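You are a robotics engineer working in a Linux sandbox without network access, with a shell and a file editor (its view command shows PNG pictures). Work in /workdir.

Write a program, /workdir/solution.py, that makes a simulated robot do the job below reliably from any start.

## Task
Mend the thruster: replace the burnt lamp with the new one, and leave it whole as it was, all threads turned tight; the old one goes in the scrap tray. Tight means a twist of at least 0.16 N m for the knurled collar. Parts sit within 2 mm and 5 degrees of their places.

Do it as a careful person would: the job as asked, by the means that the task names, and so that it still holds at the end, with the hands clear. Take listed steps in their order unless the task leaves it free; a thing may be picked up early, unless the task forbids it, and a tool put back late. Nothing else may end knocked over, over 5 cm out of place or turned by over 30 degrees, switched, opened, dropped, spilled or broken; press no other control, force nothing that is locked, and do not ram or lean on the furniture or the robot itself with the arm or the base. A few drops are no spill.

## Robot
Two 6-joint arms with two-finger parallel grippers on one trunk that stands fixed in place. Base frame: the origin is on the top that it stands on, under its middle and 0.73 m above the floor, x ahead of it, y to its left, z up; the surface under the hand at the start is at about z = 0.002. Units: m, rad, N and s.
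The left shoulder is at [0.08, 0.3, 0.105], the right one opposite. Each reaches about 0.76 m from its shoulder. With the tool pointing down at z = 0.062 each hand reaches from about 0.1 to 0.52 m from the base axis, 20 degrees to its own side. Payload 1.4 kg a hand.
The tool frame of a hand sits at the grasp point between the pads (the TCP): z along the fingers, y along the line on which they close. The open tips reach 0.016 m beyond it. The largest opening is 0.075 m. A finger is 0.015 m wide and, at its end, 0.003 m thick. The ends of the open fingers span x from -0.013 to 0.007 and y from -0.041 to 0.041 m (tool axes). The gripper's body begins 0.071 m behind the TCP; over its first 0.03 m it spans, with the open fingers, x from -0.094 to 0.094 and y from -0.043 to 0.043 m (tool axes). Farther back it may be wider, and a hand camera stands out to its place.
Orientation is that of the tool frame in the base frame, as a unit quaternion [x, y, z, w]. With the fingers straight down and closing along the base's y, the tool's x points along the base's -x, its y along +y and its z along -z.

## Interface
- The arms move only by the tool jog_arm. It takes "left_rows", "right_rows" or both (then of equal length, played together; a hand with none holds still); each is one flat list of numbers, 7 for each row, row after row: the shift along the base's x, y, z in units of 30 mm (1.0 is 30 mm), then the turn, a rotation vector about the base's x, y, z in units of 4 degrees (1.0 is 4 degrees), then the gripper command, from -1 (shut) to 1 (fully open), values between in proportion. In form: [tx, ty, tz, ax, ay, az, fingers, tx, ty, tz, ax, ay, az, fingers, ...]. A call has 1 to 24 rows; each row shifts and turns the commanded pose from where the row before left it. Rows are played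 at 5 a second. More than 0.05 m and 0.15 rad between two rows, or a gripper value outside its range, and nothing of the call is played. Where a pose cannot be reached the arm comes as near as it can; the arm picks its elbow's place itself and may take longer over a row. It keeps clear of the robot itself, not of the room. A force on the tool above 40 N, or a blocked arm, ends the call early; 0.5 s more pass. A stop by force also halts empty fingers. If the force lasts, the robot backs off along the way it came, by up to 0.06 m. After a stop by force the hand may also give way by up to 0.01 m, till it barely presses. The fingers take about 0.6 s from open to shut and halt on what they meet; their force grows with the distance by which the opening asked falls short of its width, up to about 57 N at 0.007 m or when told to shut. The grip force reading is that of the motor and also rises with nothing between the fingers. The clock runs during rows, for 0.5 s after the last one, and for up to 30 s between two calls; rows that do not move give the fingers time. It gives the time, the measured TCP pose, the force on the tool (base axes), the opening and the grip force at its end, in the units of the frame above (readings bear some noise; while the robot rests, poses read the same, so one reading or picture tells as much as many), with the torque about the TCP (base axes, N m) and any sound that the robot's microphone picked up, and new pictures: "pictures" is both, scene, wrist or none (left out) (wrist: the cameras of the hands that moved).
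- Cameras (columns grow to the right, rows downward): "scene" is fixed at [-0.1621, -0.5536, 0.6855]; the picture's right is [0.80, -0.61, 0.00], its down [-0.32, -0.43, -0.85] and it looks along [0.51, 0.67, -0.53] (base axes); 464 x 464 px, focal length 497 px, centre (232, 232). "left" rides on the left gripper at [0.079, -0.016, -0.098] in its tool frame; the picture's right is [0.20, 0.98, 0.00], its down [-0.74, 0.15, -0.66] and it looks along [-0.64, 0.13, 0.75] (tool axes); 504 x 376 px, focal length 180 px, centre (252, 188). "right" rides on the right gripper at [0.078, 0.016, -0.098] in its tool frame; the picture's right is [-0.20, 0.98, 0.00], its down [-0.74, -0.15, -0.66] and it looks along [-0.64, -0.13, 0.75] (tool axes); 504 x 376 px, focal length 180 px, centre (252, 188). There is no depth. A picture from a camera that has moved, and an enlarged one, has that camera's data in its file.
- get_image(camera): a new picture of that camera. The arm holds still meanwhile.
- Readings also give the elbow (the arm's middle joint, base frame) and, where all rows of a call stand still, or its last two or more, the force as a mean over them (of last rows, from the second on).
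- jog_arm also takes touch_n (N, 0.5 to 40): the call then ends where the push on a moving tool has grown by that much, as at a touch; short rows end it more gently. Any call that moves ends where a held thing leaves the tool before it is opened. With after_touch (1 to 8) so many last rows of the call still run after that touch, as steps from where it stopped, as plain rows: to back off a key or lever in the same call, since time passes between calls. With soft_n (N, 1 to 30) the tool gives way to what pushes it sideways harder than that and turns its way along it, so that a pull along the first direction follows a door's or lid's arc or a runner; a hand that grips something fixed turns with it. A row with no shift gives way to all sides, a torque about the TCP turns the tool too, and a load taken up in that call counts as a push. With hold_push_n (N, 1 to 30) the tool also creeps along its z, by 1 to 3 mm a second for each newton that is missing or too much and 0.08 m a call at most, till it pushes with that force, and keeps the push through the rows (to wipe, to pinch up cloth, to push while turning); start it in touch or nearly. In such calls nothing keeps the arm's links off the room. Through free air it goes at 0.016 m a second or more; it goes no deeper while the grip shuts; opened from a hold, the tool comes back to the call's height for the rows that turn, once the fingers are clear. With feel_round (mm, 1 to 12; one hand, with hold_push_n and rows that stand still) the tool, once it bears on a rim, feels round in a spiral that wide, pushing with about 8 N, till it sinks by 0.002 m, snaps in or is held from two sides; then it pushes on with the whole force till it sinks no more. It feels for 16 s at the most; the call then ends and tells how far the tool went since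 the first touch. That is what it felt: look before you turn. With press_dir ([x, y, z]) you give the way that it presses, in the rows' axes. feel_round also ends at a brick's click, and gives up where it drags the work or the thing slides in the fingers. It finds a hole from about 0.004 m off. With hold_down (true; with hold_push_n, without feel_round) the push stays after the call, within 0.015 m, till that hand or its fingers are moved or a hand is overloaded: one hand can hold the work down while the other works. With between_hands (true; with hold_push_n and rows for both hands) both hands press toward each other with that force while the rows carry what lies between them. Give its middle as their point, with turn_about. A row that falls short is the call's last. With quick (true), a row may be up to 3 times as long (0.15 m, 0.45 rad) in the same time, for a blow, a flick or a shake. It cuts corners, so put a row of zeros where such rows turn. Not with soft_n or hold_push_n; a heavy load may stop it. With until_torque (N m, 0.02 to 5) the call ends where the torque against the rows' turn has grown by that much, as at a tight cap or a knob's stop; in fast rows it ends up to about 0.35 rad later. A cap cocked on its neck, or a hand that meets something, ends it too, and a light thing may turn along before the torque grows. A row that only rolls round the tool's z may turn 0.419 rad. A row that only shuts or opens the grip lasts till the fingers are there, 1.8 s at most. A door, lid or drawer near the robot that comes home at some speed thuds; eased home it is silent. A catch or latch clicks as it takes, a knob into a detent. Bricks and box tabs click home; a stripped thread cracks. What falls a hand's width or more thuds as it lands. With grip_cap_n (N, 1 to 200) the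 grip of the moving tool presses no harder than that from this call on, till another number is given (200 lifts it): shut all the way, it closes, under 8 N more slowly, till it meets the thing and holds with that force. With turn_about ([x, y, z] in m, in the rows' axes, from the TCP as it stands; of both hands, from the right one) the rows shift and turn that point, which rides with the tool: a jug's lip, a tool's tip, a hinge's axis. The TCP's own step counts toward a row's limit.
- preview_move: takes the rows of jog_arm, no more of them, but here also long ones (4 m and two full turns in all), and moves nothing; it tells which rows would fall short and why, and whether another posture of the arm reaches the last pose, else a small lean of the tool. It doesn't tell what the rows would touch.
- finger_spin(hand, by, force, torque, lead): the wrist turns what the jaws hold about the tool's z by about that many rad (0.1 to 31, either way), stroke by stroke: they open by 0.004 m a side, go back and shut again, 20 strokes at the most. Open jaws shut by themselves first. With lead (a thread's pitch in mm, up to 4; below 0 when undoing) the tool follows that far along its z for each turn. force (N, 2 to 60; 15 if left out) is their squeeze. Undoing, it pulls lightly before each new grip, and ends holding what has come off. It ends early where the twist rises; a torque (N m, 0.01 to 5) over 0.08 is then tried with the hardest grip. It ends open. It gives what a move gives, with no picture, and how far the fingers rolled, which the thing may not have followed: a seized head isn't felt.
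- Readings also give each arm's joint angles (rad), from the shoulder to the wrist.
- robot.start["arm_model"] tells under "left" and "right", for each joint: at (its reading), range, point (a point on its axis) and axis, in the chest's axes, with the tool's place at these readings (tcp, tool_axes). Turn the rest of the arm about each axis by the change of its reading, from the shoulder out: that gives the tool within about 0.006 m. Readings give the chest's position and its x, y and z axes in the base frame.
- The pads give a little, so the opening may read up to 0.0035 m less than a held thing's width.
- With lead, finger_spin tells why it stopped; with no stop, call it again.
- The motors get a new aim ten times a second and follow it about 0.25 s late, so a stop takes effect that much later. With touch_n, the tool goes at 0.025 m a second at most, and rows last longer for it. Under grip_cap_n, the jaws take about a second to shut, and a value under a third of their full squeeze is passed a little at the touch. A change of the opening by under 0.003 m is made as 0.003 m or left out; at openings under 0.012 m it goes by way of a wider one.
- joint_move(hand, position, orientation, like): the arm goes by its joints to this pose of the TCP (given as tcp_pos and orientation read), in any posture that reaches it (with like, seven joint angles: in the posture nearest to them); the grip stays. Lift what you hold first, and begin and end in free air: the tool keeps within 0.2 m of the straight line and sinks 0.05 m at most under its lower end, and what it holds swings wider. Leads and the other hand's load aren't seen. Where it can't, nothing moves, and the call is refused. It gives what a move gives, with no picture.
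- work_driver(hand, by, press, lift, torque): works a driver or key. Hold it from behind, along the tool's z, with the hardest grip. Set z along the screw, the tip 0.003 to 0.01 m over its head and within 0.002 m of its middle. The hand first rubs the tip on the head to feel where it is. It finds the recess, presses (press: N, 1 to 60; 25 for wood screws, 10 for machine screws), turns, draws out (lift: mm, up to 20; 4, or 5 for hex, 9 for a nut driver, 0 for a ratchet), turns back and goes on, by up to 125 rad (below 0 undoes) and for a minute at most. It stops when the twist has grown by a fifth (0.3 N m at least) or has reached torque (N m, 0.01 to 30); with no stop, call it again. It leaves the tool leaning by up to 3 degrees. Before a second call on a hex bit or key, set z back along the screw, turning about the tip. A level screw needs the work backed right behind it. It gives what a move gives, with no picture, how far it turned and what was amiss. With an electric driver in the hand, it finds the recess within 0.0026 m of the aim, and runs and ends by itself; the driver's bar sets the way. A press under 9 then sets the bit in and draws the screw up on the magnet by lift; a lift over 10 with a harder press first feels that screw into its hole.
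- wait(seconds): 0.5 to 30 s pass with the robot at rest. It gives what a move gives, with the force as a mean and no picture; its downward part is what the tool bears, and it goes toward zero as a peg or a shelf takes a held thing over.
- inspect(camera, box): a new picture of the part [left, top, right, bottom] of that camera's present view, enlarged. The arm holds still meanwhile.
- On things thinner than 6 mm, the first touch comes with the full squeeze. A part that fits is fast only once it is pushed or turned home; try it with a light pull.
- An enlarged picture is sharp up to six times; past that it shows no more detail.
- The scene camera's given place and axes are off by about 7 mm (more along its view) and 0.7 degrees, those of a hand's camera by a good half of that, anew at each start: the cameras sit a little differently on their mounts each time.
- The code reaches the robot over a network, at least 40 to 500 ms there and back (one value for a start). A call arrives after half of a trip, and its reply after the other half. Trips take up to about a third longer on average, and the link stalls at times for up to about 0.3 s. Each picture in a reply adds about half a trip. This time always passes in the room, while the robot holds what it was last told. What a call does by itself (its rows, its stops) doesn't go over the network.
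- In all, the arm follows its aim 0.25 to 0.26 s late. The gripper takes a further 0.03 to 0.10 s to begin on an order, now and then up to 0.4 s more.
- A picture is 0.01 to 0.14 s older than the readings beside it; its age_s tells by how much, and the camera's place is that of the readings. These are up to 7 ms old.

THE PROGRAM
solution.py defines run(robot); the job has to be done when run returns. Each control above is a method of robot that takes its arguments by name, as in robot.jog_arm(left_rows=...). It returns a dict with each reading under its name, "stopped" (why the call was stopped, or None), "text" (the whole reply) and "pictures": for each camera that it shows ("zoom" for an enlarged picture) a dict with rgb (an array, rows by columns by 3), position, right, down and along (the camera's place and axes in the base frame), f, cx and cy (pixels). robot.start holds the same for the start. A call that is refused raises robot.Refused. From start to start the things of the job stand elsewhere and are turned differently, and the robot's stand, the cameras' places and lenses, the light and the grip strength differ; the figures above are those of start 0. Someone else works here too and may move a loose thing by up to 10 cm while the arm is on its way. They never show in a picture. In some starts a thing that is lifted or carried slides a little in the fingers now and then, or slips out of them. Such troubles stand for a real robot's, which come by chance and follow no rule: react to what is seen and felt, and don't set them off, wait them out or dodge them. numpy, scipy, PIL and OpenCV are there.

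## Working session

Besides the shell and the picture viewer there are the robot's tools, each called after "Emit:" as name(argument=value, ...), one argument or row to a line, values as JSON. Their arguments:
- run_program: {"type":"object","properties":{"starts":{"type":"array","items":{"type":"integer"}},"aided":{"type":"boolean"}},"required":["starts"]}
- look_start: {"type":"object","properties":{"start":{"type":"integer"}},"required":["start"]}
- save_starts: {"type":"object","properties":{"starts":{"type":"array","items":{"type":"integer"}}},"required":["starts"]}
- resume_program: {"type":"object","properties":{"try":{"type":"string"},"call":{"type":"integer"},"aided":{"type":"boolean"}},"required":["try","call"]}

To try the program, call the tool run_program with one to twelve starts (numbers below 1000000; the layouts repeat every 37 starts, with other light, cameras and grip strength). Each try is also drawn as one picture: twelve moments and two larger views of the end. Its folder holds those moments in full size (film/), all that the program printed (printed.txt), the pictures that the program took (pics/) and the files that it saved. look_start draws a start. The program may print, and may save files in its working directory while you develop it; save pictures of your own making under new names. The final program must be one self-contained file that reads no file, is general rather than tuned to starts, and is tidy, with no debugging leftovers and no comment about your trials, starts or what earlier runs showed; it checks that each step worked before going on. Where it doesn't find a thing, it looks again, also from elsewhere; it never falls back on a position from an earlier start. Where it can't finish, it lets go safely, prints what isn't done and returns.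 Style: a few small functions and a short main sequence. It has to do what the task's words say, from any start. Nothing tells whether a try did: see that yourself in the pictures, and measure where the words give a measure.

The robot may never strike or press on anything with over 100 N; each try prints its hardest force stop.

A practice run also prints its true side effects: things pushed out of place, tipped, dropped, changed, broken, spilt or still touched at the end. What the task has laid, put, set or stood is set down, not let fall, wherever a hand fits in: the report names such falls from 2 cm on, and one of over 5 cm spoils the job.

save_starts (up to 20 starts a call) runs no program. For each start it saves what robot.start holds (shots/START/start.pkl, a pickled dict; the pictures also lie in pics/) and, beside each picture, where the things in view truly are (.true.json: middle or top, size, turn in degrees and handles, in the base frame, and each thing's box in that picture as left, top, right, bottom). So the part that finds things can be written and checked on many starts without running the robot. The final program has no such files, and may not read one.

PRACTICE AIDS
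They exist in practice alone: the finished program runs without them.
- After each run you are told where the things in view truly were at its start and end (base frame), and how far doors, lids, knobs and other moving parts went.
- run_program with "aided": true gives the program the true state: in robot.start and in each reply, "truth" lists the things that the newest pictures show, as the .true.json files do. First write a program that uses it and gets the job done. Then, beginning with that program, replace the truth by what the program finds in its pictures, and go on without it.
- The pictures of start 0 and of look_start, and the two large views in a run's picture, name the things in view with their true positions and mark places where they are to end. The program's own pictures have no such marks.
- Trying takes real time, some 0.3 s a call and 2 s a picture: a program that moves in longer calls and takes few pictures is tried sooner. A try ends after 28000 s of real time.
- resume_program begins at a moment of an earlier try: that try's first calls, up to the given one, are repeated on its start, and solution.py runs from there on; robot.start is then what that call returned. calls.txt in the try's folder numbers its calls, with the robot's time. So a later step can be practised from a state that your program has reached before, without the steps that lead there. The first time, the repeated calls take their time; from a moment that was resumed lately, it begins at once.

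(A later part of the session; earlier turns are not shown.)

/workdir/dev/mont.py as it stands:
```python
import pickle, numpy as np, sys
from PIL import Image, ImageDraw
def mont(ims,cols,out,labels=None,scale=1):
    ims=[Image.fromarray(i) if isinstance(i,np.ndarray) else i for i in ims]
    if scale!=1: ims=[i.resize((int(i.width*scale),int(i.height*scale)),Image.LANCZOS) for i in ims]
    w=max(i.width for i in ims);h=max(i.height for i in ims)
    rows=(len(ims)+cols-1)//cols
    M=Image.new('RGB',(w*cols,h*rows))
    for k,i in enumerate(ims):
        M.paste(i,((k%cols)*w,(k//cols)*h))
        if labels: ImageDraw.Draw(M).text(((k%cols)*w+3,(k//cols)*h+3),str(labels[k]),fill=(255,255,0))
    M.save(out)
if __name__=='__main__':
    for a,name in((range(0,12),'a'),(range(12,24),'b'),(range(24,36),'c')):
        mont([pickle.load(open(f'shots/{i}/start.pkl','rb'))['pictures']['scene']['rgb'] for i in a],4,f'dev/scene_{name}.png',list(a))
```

View /workdir/dev/scene_a.png

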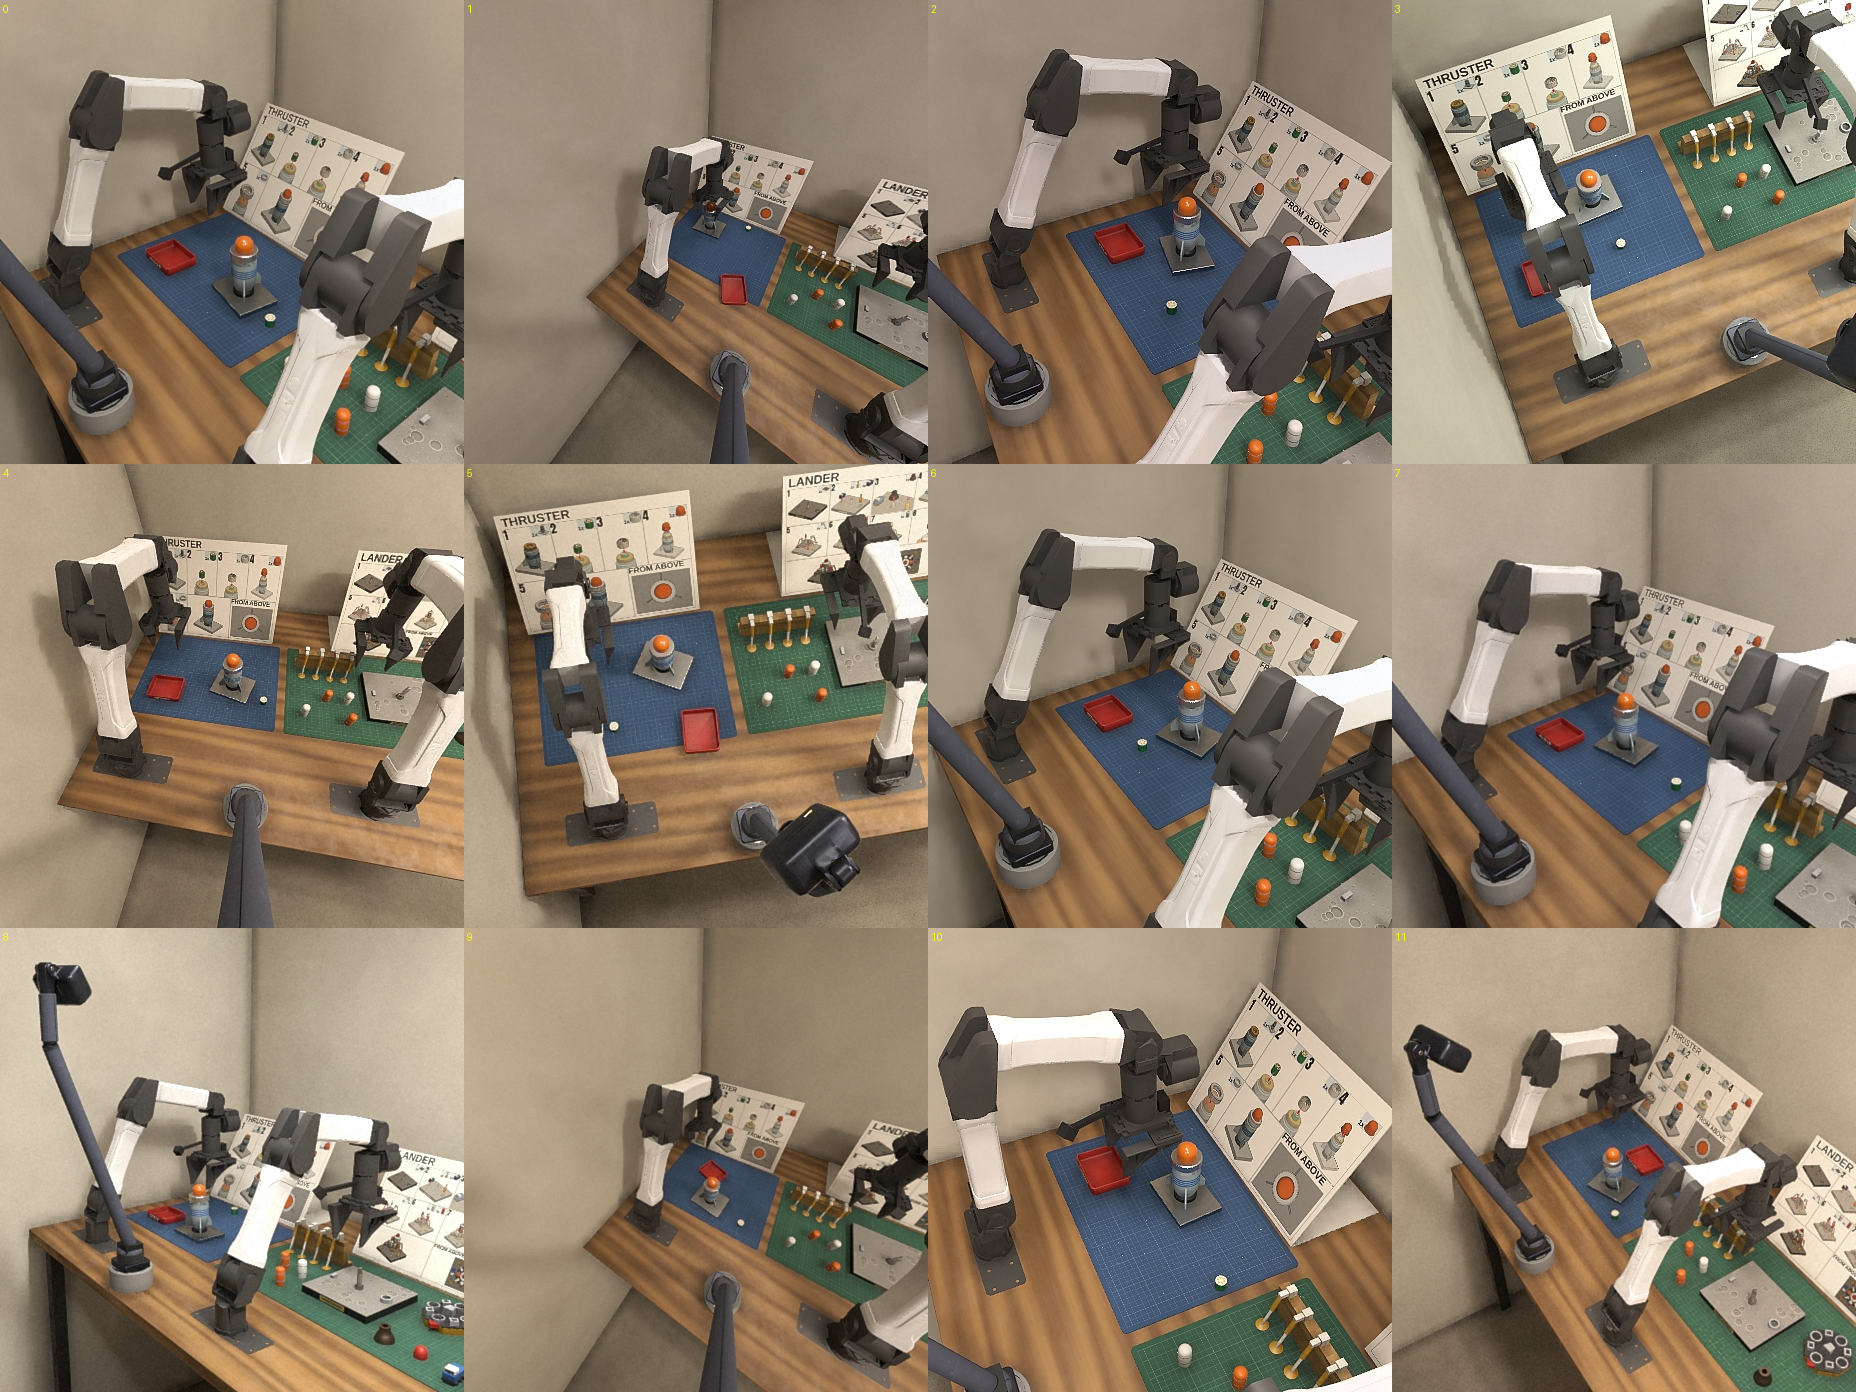

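```bash
cd /workdir; ls -R runs/004_start0; cat runs/004_start0/calls.txt; python3 -c "
import sys; sys.path.insert(0,'dev')
from mont import *
import glob
f=sorted(glob.glob('runs/004_start0/pics/*zoom*.png'))
mont([Image.open(x) for x in f],3,'dev/m.png',f,1.3)"
```

```text
runs/004_start0:
calls.txt
film
film.png
pics
printed.txt
solution.py

runs/004_start0/film:
00_0s.png
01_0s.png
02_0s.png
03_0s.png
04_0s.png
05_0s.png
06_3s.png
07_3s.png
08_3s.png
09_3s.png
10_3s.png
11_3s.png

runs/004_start0/pics:
000_left.json
000_left.png
000_right.json
000_right.png
000_scene.json
000_scene.png
001_zoom.json
001_zoom.png
002_zoom.json
002_zoom.png
003_zoom.json
003_zoom.png
004_zoom.json
004_zoom.png
005_zoom.json
005_zoom.png
006_zoom.json
006_zoom.png
1 0.2 s inspect
2 0.8 s inspect
3 1.4 s inspect
4 1.9 s inspect
5 2.5 s inspect
6 3.0 s inspect
```

View /workdir/dev/m.png

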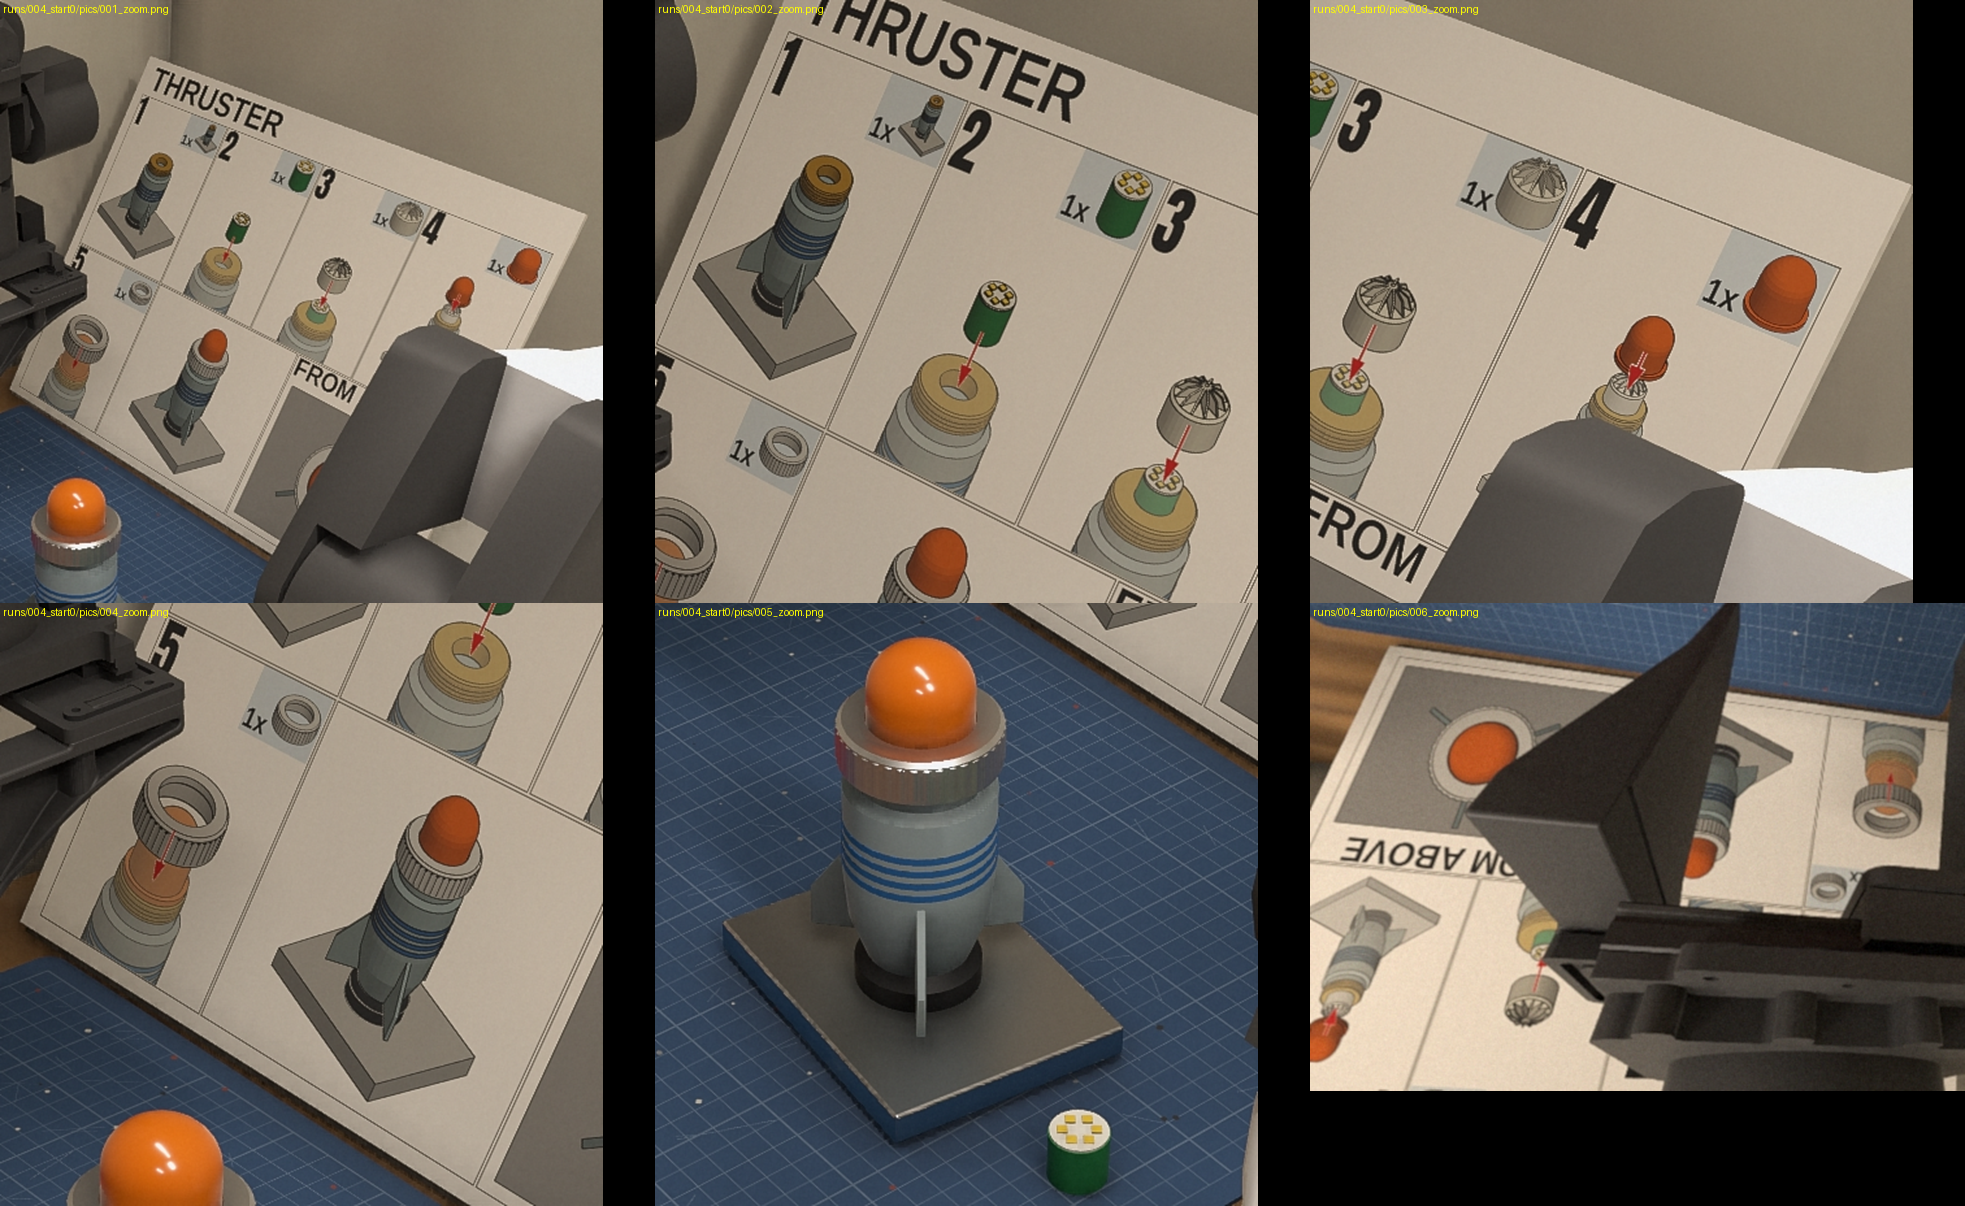

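```bash
cd /workdir; cat > solution.py <<'E'
import numpy as np, pickle, os
from scipy.spatial.transform import Rotation as Rot
def show(r,tag=''):
    print(tag,r['t'],r['left_tcp_pos'],np.round(np.degrees((Rot.from_quat(r['left_orientation'])*Rot.from_quat([0,1,0,0]).inv()).as_rotvec()),2),r['left_force'],r['left_ft_torque'],r['left_width'],r['stopped'])
def rows(d,rv=(0,0,0),g=1,n=1,rest=0):
    return (list(np.array(d)/0.03/n)+list(np.array(rv)/4/n)+[g])*n+[0,0,0,0,0,0,g]*rest
def run(robot):
    print(os.getcwd(),os.listdir('.'),os.path.exists('/workdir/dev'))
    log=[]
    show(robot.start)
    r=robot.jog_arm(left_rows=rows([0,0,0.1],n=5),pictures='none');show(r,'up');print(r['text']);print(r.keys())
    for i in range(3):
        r=robot.jog_arm(left_rows=rows([0,0,0],n=1),pictures='none');show(r,'zero')
    r=robot.jog_arm(left_rows=rows([-0.045,-0.215,0],n=10),pictures='wrist');show(r,'over');log.append(r)
    r=robot.inspect(camera='left',box=[126,0,378,188]);log.append(r)
    r=robot.inspect(camera='left',box=[168,60,336,186]);log.append(r)
    for ax in range(3):
        for s in (1,1,1,1,1,1,-1,-1,-1,-1,-1,-1):
            d=np.zeros(3);d[ax]=s*0.001
            r=robot.jog_arm(left_rows=rows(d,n=1),pictures='none');show(r,f'ax{ax} {s}')
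    for ax in range(3):
        for s in (1,1,1,-1,-1,-1):
            d=np.zeros(3);d[ax]=s*0.7
            r=robot.jog_arm(left_rows=rows([0,0,0],d,n=1),pictures='none');show(r,f'rot{ax} {s}')
    r=robot.jog_arm(left_rows=rows([0,0,0],g=-1,n=4),pictures='wrist');show(r,'shut');log.append(r)
    r=robot.inspect(camera='left',box=[189,120,315,214]);log.append(r)
    r=robot.jog_arm(left_rows=rows([0,0,0],g=0,n=4),pictures='wrist');show(r,'half');log.append(r)
    print(r.get('truth'))
    pickle.dump(log,open('log.pkl','wb'))
E
```

```text
(no output)
```

Emit:
run_program(
  starts=[0],
  aided=true,
)

```text
start 0: the program ran to its end; ended at 73 s after 64 calls; force stops 0; side effects: ep dome is still touched; picture: runs/005_start0/film.png
truly, at the start (base frame, m): thruster body middle [0.353, 0.081, 0.058], turned -97.0 degrees; lamp middle [0.339, -0.018, 0.012], turned 142.0 degrees; thruster dome middle [0.353, 0.081, 0.132], turned -97.0 degrees; knurled collar middle [0.353, 0.081, 0.114], turned -97.0 degrees; scrap top [0.3, 0.283, 0.006], turned -90.0 degrees; landing leg middle [0.441, -0.263, 0.044], turned 180.0 degrees; landing leg middle [0.441, -0.219, 0.044], turned -180.0 degrees; white fuel tank middle [0.34, -0.262, 0.024], turned -90.0 degrees; orange fuel tank middle [0.34, -0.202, 0.024], turned -90.0 degrees; scrap tray middle [0.3, 0.283, 0.013], turned -90.0 degrees; landing leg middle [0.441, -0.175, 0.044], turned -180.0 degrees; moon base middle [0.37, -0.412, 0.037], turned -90.0 degrees; orange fuel tank middle [0.27, -0.262, 0.024], turned -90.0 degrees; landing leg middle [0.441, -0.131, 0.044], turned -180.0 degrees; leaflet middle [0.64, 0.198, 0.133], turned -89.0 degrees; leaflet middle [0.644, -0.442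, 0.133], turned -90.0 degrees
truly, at the end (base frame, m): thruster body middle [0.351, 0.079, 0.058], turned -96.0 degrees; lamp middle [0.339, -0.018, 0.012], turned 142.0 degrees; thruster dome middle [0.351, 0.078, 0.132], turned -91.0 degrees; knurled collar middle [0.351, 0.079, 0.114], turned -96.0 degrees; scrap top [0.3, 0.283, 0.006], turned -90.0 degrees; landing leg middle [0.441, -0.263, 0.044], turned 180.0 degrees; landing leg middle [0.441, -0.219, 0.044], turned -180.0 degrees; white fuel tank middle [0.34, -0.262, 0.024], turned -90.0 degrees; orange fuel tank middle [0.34, -0.202, 0.024], turned -90.0 degrees; landing leg middle [0.441, -0.175, 0.044], turned -180.0 degrees; moon base middle [0.37, -0.412, 0.037], turned -90.0 degrees; orange fuel tank middle [0.27, -0.262, 0.024], turned -90.0 degrees; landing leg middle [0.441, -0.131, 0.044], turned -180.0 degrees; scrap tray middle [0.3, 0.283, 0.013], turned -90.0 degrees; leaflet middle [0.644, -0.442, 0.133], turned -90.0 degrees; leaflet middle [0.64, 0.198, 0.133], turned -89.0 degrees
5.73 -2.18  1.03] [1.3, 7.0, 4.3] [-0.05, 0.0, 0.09] 0.0744 None
shut 70.2 [0.3537, 0.1078, 0.1454] [-0.23  0.23 -0.34] [-0.3, 0.6, -0.8] [-0.02, -0.03, 0.01] 0.0 None
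half 72.9 [0.3531, 0.1244, 0.1463] [3.21 0.92 0.8 ] [-0.4, 3.3, 2.5] [-0.04, 0.0, 0.03] 0.0377 None
[{'name': 'thruster body', 'centre': [0.351, 0.079, 0.058], 'size': [0.12, 0.09, 0.112], 'yaw': -96.0, 'tilt': 0, 'foot_top_z': [0.002, 0.114]}, {'name': 'lamp', 'centre': [0.339, -0.018, 0.012], 'size': [0.02, 0.02, 0.019], 'yaw': 142.0, 'tilt': 0, 'foot_top_z': [0.002, 0.021]}, {'name': 'thruster dome', 'centre': [0.351, 0.078, 0.132], 'size': [0.042, 0.042, 0.035], 'yaw': -91.0, 'tilt': 0, 'foot_top_z': [0.114, 0.149]}, {'name': 'knurled collar', 'centre': [0.351, 0.079, 0.114], 'size': [0.055, 0.055, 0.016], 'yaw': -96.0, 'tilt': 0, 'foot_top_z': [0.106, 0.122]}, {'name': 'scrap', 'top': [0.3, 0.283, 0.006], 'size': [0.094, 0.074], 'yaw': -90.0}, {'name': 'landing leg', 'centre': [0.441, -0.263, 0.044], 'size': [0.06, 0.02, 0.083], 'yaw': 180.0, 'tilt': 0, 'foot_top_z': [0.002, 0.086]}, {'name': 'landing leg', 'centre': [0.441, -0.219, 0.044], 'size': [0.06, 0.02, 0.083], 'yaw': -180.0, 'tilt': 0, 'foot_top_z': [0.002, 0.086]}, {'name': 'white fuel tank', 'centre': [0.34, -0.262, 0.024], 'size': [0.021, 0.021, 0.044], 'yaw': -90.0, 'tilt': 0, 'foot_top_z': [0.002, 0.047]}, {'name': 'orange fuel tank', 'centre': [0.34, -0.202, 0.024], 'size': [0.021, 0.021, 0.044], 'yaw': -90.0, 'tilt': 0, 'foot_top_z': [0.002, 0.047]}, {'name': 'landing leg', 'centre': [0.441, -0.175, 0.044], 'size': [0.06, 0.02, 0.083], 'yaw': -180.0, 'tilt': 0, 'foot_top_z': [0.002, 0.086]}, {'name': 'moon base', 'centre': [0.37, -0.412, 0.037], 'size': [0.19, 0.17, 0.069], 'yaw': -90.0, 'tilt': 0, 'foot_top_z': [0.002, 0.071]}, {'name': 'orange fuel tank', 'centre': [0.27, -0.262, 0.024], 'size': [0.021, 0.021, 0.044], 'yaw': -90.0, 'tilt': 0, 'foot_top_z': [0.002, 0.047]}, {'name': 'landing leg', 'centre':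 [0.441, -0.131, 0.044], 'size': [0.06, 0.02, 0.083], 'yaw': -180.0, 'tilt': 0, 'foot_top_z': [0.002, 0.086]}, {'name': 'scrap tray', 'centre': [0.3, 0.283, 0.013], 'size': [0.1, 0.08, 0.022], 'yaw': -90.0, 'tilt': 0, 'foot_top_z': [0.002, 0.024]}, {'name': 'leaflet', 'centre': [0.644, -0.442, 0.133], 'size': [0.42, 0.193, 0.265], 'yaw': -90.0, 'tilt': 0, 'foot_top_z': [0.0, 0.265]}, {'name': 'leaflet', 'centre': [0.64, 0.198, 0.133], 'size': [0.42, 0.193, 0.265], 'yaw': -89.0, 'tilt': 0, 'foot_top_z': [0.0, 0.265]}]
```

```bash
cd /workdir; cut -c1-330 runs/005_start0/printed.txt | head -90; ls runs/005_start0 runs/005_start0/pics
```

```text
/workdir/runs/005_start0 ['.link', 'solution.py', 'printed.txt', 'pics'] True
 0.0 [0.3979, 0.2969, 0.1164] [-0.23  1.15  0.  ] [0.8, 0.5, -0.3] [0.01, -0.02, 0.04] 0.0751 None
up 1.2 [0.3966, 0.2965, 0.1489] [-0.23  1.15  0.  ] [-1.1, -1.0, -0.5] [-0.01, -0.04, 0.05] 0.0751 None
t: 1.2
left_tcp_pos: [0.3966, 0.2965, 0.1489]
left_orientation: [0.0, 1.0, -0.002, -0.01]
left_force: [-1.1, -1.0, -0.5]
left_ft_torque: [-0.01, -0.04, 0.05]
left_width: 0.0751
left_finger_force: 0.1
left_joint angles: [0.007, 0.459, 0.0, 1.166, 1.536, 1.567, 0.007]
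left_elbow: [0.1969, 0.2988, 0.342]
left hand out of reach, approached as far as the arm can: row 2 (row 2: joint 4 at its end (1 is at the shoulder); short by 0.009 m and 0.0 rad)
right_tcp_pos: [0.3946, -0.2962, 0.1202]
right_orientation: [0.0, 1.0, 0.002, -0.024]
right_force: [0.5, -0.5, -0.2]
right_ft_torque: [-0.04, 0.01, 0.0]
right_width: 0.0751
right_finger_force: 0.1
right_joint angles: [0.009, 0.464, 0.0, 1.281, 1.443, 1.566, 0.007]
right_elbow: [0.198, -0.299, 0.3412]
left joints allow a turn about the tool's z of: [2.094, -2.094]
chest position: [0.0001, -0.0, 0.105]
chest axes: [[1.0, 0.0, 0.0], [0.0, 1.0, 0.0], [0.0, 0.0, 1.0]]
dict_keys(['stopped', 'text', 't', 'left_tcp_pos', 'left_orientation', 'left_force', 'left_ft_torque', 'left_width', 'left_finger_force', 'left_joint angles', 'left_elbow', 'left hand out of reach, approached as far as the arm can', 'right_tcp_pos', 'right_orientation', 'right_force', 'right_ft_torque', 'right_width', 'right_fin
zero 2.3 [0.3968, 0.297, 0.1488] [-0.23  1.03  0.  ] [-0.7, 0.5, 0.3] [0.0, 0.0, 0.02] 0.0751 None
zero 3.4 [0.3968, 0.297, 0.1488] [-0.23  1.03  0.  ] [0.3, -0.4, -0.3] [-0.01, -0.01, 0.0] 0.0751 None
zero 4.5 [0.3968, 0.297, 0.1488] [-0.23  1.03  0.  ] [0.7, 0.5, -0.9] [-0.02, 0.0, 0.01] 0.0751 None
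over 7.4 [0.3627, 0.1345, 0.1563] [ 4.7  -1.83  0.23] [1.6, 7.5, 5.6] [-0.14, 0.0, 0.05] 0.0744 None
ax0 1 9.8 [0.3628, 0.1345, 0.1563] [ 4.7  -1.83  0.23] [0.4, 7.8, 3.7] [-0.15, -0.03, 0.05] 0.0744 None
ax0 1 10.9 [0.3628, 0.1344, 0.1564] [ 4.81 -1.49  0.23] [0.8, 7.2, 4.4] [-0.13, 0.03, 0.01] 0.0744 None
ax0 1 12.1 [0.3628, 0.1343, 0.1565] [ 4.7  -1.6   0.34] [2.0, 7.2, 5.0] [-0.12, -0.05, 0.03] 0.0744 None
ax0 1 13.2 [0.3629, 0.1343, 0.1565] [ 4.81 -1.38  0.23] [-0.3, 7.3, 4.2] [-0.09, -0.04, 0.04] 0.0744 None
ax0 1 14.2 [0.363, 0.1345, 0.1564] [ 4.93 -1.38  0.23] [1.2, 7.5, 3.8] [-0.14, -0.01, 0.04] 0.0744 None
ax0 1 15.3 [0.363, 0.1344, 0.1566] [ 5.04 -1.15  0.23] [2.6, 6.4, 5.6] [-0.12, 0.0, 0.03] 0.0744 None
ax0 -1 16.4 [0.363, 0.1344, 0.1564] [ 5.04 -1.15  0.23] [1.7, 6.8, 4.9] [-0.12, -0.05, 0.03] 0.0744 None
ax0 -1 17.6 [0.3629, 0.1345, 0.1564] [ 5.04 -1.15  0.23] [2.0, 6.3, 5.6] [-0.08, -0.02, 0.04] 0.0744 None
ax0 -1 18.6 [0.3627, 0.1345, 0.1563] [ 4.93 -1.26  0.34] [3.3, 6.3, 6.0] [-0.15, 0.02, 0.05] 0.0744 None
ax0 -1 19.7 [0.3627, 0.1345, 0.1562] [ 4.93 -1.26  0.34] [3.0, 7.1, 5.5] [-0.11, -0.02, 0.02] 0.0744 None
ax0 -1 20.8 [0.3625, 0.1346, 0.1562] [ 4.93 -1.38  0.34] [4.4, 6.7, 5.6] [-0.13, 0.05, 0.03] 0.0744 None
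ax0 -1 21.9 [0.3624, 0.1346, 0.1561] [ 4.93 -1.38  0.46] [2.3, 7.3, 5.5] [-0.1, -0.01, 0.0] 0.0744 None
ax1 1 23.0 [0.3623, 0.1348, 0.156] [ 4.81 -1.6   0.46] [2.4, 6.7, 5.8] [-0.13, 0.03, 0.07] 0.0744 None
ax1 1 24.2 [0.3623, 0.135, 0.1558] [ 4.81 -1.6   0.46] [2.7, 6.7, 5.6] [-0.07, 0.0, 0.01] 0.0744 None
ax1 1 25.3 [0.3624, 0.1358, 0.1554] [ 4.7  -1.72  0.57] [0.4, 6.8, 4.4] [-0.13, 0.0, 0.1] 0.0744 None
ax1 1 26.4 [0.3624, 0.1361, 0.1554] [ 4.7  -1.72  0.57] [2.4, 6.6, 4.1] [-0.08, 0.01, 0.04] 0.0744 None
ax1 1 27.5 [0.3623, 0.1368, 0.1551] [ 4.81 -1.72  0.57] [3.9, 6.0, 6.8] [-0.12, 0.0, 0.03] 0.0744 None
ax1 1 28.6 [0.3623, 0.1374, 0.1545] [ 4.81 -1.6   0.57] [2.3, 7.5, 4.6] [-0.08, -0.04, 0.06] 0.0744 None
ax1 -1 29.7 [0.3623, 0.1374, 0.1545] [ 4.81 -1.6   0.57] [2.4, 5.7, 4.0] [-0.08, -0.04, 0.08] 0.0744 None
ax1 -1 30.7 [0.3622, 0.1373, 0.1544] [ 4.93 -1.49  0.57] [1.6, 8.4, 4.2] [-0.07, -0.03, 0.08] 0.0744 None
ax1 -1 31.9 [0.3622, 0.1369, 0.1548] [ 4.93 -1.6   0.46] [2.1, 7.4, 3.4] [-0.04, -0.05, 0.03] 0.0744 None
ax1 -1 32.9 [0.3623, 0.1369, 0.1548] [ 4.93 -1.6   0.46] [1.3, 7.5, 5.0] [-0.11, 0.0, 0.07] 0.0744 None
ax1 -1 34.0 [0.3622, 0.1367, 0.1548] [ 4.93 -1.6   0.46] [1.9, 7.0, 4.4] [-0.12, -0.01, 0.04] 0.0744 None
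ax1 -1 35.1 [0.3622, 0.1353, 0.1552] [ 4.93 -1.6   0.34] [1.7, 6.8, 4.1] [-0.11, 0.02, 0.02] 0.0744 None
ax2 1 36.2 [0.3621, 0.1352, 0.1552] [ 4.93 -1.6   0.34] [1.6, 7.8, 4.8] [-0.11, -0.03, 0.07] 0.0744 None
ax2 1 37.2 [0.362, 0.1349, 0.1557] [ 4.93 -1.72  0.23] [1.8, 6.8, 3.6] [-0.03, 0.0, 0.05] 0.0744 None
ax2 1 38.3 [0.362, 0.1348, 0.1557] [ 4.93 -1.72  0.23] [0.9, 6.2, 2.8] [-0.07, 0.0, 0.02] 0.0744 None
ax2 1 39.4 [0.3619, 0.1348, 0.1557] [ 4.93 -1.72  0.23] [1.4, 6.9, 2.7] [-0.04, -0.04, 0.04] 0.0744 None
ax2 1 40.5 [0.3616, 0.1348, 0.1557] [ 4.81 -1.83  0.57] [3.9, 6.3, 5.7] [-0.08, 0.0, 0.06] 0.0744 None
ax2 1 41.6 [0.3616, 0.1348, 0.1555] [ 4.81 -1.83  0.57] [1.8, 7.8, 4.5] [-0.07, 0.01, -0.01] 0.0744 None
ax2 -1 42.7 [0.3615, 0.1347, 0.1554] [ 4.7  -1.95  0.57] [2.4, 6.7, 5.3] [-0.09, 0.01, 0.04] 0.0744 None
ax2 -1 43.8 [0.3615, 0.1351, 0.1554] [ 4.93 -2.06  0.46] [3.3, 6.0, 5.9] [-0.16, 0.04, 0.05] 0.0744 None
ax2 -1 44.9 [0.3614, 0.1351, 0.1553] [ 4.81 -2.18  0.46] [3.4, 7.8, 6.6] [-0.14, 0.01, 0.04] 0.0744 None
ax2 -1 46.0 [0.3614, 0.1351, 0.1552] [ 4.93 -2.18  0.46] [2.4, 6.9, 6.4] [-0.11, -0.01, 0.06] 0.0744 None
ax2 -1 47.1 [0.3613, 0.1352, 0.1551] [ 4.81 -2.29  0.46] [2.2, 7.1, 6.6] [-0.17, -0.02, 0.04] 0.0744 None
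ax2 -1 48.1 [0.3612, 0.1352, 0.1549] [ 4.7  -2.41  0.46] [2.8, 7.0, 7.8] [-0.19, -0.01, 0.05] 0.0744 None
rot0 1 49.2 [0.3612, 0.136, 0.155] [ 5.16 -2.64  0.46] [3.0, 7.3, 5.1] [-0.12, -0.02, 0.08] 0.0744 None
rot0 1 50.4 [0.3618, 0.138, 0.1549] [ 6.42 -2.52  0.23] [2.1, 6.8, 5.4] [-0.13, -0.01, 0.01] 0.0744 None
rot0 1 51.5 [0.3619, 0.1394, 0.1546] [ 7.57 -2.52  0.11] [2.0, 8.0, 4.1] [-0.13, -0.01, 0.03] 0.0744 None
rot0 -1 52.5 [0.3618, 0.1396, 0.1545] [ 7.45 -2.52  0.11] [0.6, 8.2, 5.2] [-0.13, -0.03, 0.04] 0.0744 None
rot0 -1 53.7 [0.3616, 0.1397, 0.1542] [ 6.88 -2.64  0.34] [3.7, 7.1, 5.9] [-0.08, 0.01, 0.03] 0.0744 None
rot0 -1 54.8 [0.3616, 0.1398, 0.1535] [ 5.96 -2.41  0.34] [3.5, 6.6, 7.2] [-0.08, -0.01, 0.08] 0.0744 None
rot1 1 55.8 [0.3617, 0.1395, 0.1536] [ 5.96 -1.95  0.46] [2.0, 7.5, 4.6] [-0.06, -0.04, 0.02] 0.0744 None
rot1 1 56.9 [0.3616, 0.1394, 0.1536] [ 5.96 -1.72  0.46] [1.9, 6.5, 4.1] [-0.1, -0.04, 0.04] 0.0744 None
rot1 1 58.0 [0.362, 0.1394, 0.1537] [ 5.96 -1.38  0.  ] [3.2, 7.7, 5.0] [-0.1, -0.05, 0.08] 0.0744 None
rot1 -1 59.1 [0.362, 0.1394, 0.1538] [ 5.96 -1.38  0.  ] [1.7, 7.3, 6.4] [-0.11, -0.01, 0.03] 0.0744 None
rot1 -1 60.5 [0.3619, 0.1394, 0.1536] [ 5.96 -1.38  0.  ] [2.1, 7.8, 5.9] [-0.11, -0.03, 0.06] 0.0744 None
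rot1 -1 61.6 [0.3616, 0.1397, 0.1533] [ 5.73 -2.06  0.23] [3.6, 7.5, 6.9] [-0.13, 0.03, 0.06] 0.0744 None
rot2 1 62.6 [0.3613, 0.1396, 0.1532] [ 5.84 -2.06  0.69] [3.4, 8.3, 6.6] [-0.16, -0.02, 0.04] 0.0744 None
rot2 1 63.7 [0.3609, 0.1395, 0.1532] [ 5.85 -2.06  1.15] [2.8, 8.2, 7.0] [-0.17, 0.01, 0.03] 0.0744 None
rot2 1 64.8 [0.3604, 0.1392, 0.1533] [ 5.74 -2.06  1.95] [3.0, 7.4, 5.0] [-0.08, 0.0, 0.09] 0.0744 None
rot2 -1 65.9 [0.3604, 0.1392, 0.1533] [ 5.85 -2.06  1.84] [1.3, 7.1, 5.2] [-0.09, -0.03, 0.1] 0.0744 None
rot2 -1 67.0 [0.3605, 0.1392, 0.1533] [ 5.85 -2.18  1.61] [1.8, 7.3, 4.5] [-0.05, 0.03, 0.05] 0.0744 None
rot2 -1 68.1 [0.3608, 0.1393, 0.1533] [ 5.73 -2.18  1.03] [1.3, 7.0, 4.3] [-0.05, 0.0, 0.09] 0.0744 None
shut 70.2 [0.3537, 0.1078, 0.1454] [-0.23  0.23 -0.34] [-0.3, 0.6, -0.8] [-0.02, -0.03, 0.01] 0.0 None
half 72.9 [0.3531, 0.1244, 0.1463] [3.21 0.92 0.8 ] [-0.4, 3.3, 2.5] [-0.04, 0.0, 0.03] 0.0377 None
[{'name': 'thruster body', 'centre': [0.351, 0.079, 0.058], 'size': [0.12, 0.09, 0.112], 'yaw': -96.0, 'tilt': 0, 'foot_top_z': [0.002, 0.114]}, {'name': 'lamp', 'centre': [0.339, -0.018, 0.012], 'size': [0.02, 0.02, 0.019], 'yaw': 142.0, 'tilt': 0, 'foot_top_z': [0.002, 0.021]}, {'name': 'thruster dome', 'centre': [0.351, 0.078
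runs/005_start0:
calls.txt
film
film.png
log.pkl
pics
printed.txt
solution.py

runs/005_start0/pics:
000_left.json
000_left.png
000_right.json
000_right.png
000_scene.json
000_scene.png
005_left.json
005_left.png
007_zoom.json
007_zoom.png
008_zoom.json
008_zoom.png
074_left.json
074_left.png
075_zoom.json
075_zoom.png
076_left.json
076_left.png
```

View /workdir/runs/005_start0/film.png

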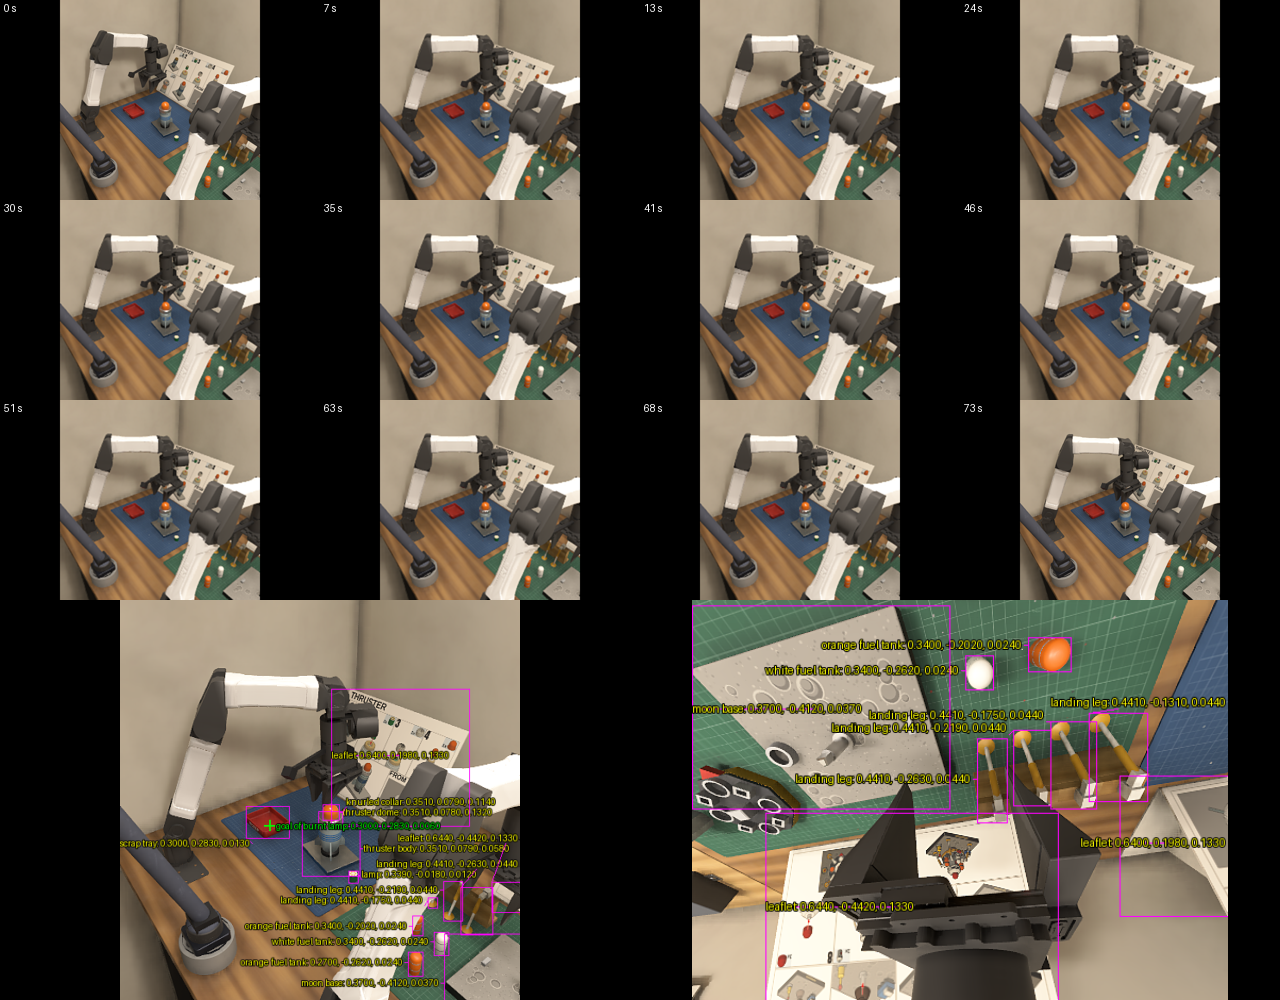

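```bash
cd /workdir; python3 -c "
import sys; sys.path.insert(0,'dev')
from mont import *
import glob
f=sorted(glob.glob('runs/005_start0/pics/*.png'))[3:]
mont([Image.open(x) for x in f],3,'dev/m.png',f,1.3)"
cat > dev/kin.py <<'E'
import pickle, numpy as np
from scipy.spatial.transform import Rotation as Rot
from scipy.optimize import least_squares
s=pickle.load(open('/workdir/shots/0/start.pkl','rb'))
M=s['arm_model']['left']
def fk(q,M=M):
    R=np.eye(3);t=np.zeros(3)
    for i in range(7):
        a=np.array(M['axis'][i]);p=np.array(M['point'][i])
        if not a.any(): continue
        Ri=Rot.from_rotvec(a/np.linalg.norm(a)*(q[i]-M['at'][i])).as_matrix()
        t=t+R@(p-Ri@p);R=R@Ri
    return R@np.array(M['tcp'])+t+[0,0,0.105],R@np.array(M['tool_axes']).T
if __name__=='__main__':
    for tilt in (-4,0,2,4,6,8,10,15,20,30):
        out=[]
        for r in (0.12,0.16,0.2,0.24,0.28,0.32,0.36,0.38,0.40,0.42,0.46,0.5):
            def f(x):
                p,R=fk([0,x[0],0,x[1],1.53589,1.5708,0])
                return [p[0]-0.06-r,np.arctan2(R[0,2],-R[2,2])-np.radians(tilt)]
            x=least_squares(f,[0.4,1.2]).x
            out.append(fk([0,x[0],0,x[1],1.53589,1.5708,0])[0][2])
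        print(tilt,np.round(out,3))
E
python3 dev/kin.py
```

```text
-4 [ 0.151  0.162  0.166  0.165  0.157  0.142  0.119  0.104  0.085  0.061
 -0.015 -0.097]
0 [ 0.159  0.172  0.179  0.18   0.174  0.162  0.142  0.128  0.112  0.092
  0.032 -0.084]
2 [ 0.164  0.178  0.186  0.187  0.182  0.171  0.153  0.14   0.125  0.106
  0.052 -0.077]
4 [ 0.168  0.184  0.192  0.195  0.191  0.181  0.164  0.152  0.137  0.12
  0.07  -0.069]
6 [ 0.173  0.189  0.199  0.202  0.2    0.19   0.174  0.163  0.15   0.133
  0.087 -0.008]
8 [0.177 0.195 0.206 0.21  0.208 0.2   0.185 0.174 0.161 0.146 0.103 0.023]
10 [0.182 0.201 0.213 0.218 0.217 0.209 0.195 0.185 0.173 0.158 0.118 0.047]
15 [0.196 0.217 0.231 0.238 0.239 0.233 0.221 0.213 0.202 0.189 0.153 0.095]
20 [0.21  0.234 0.25  0.258 0.261 0.257 0.247 0.239 0.23  0.218 0.186 0.136]
30 [0.245 0.273 0.291 0.302 0.307 0.305 0.297 0.291 0.283 0.273 0.245 0.203]
```

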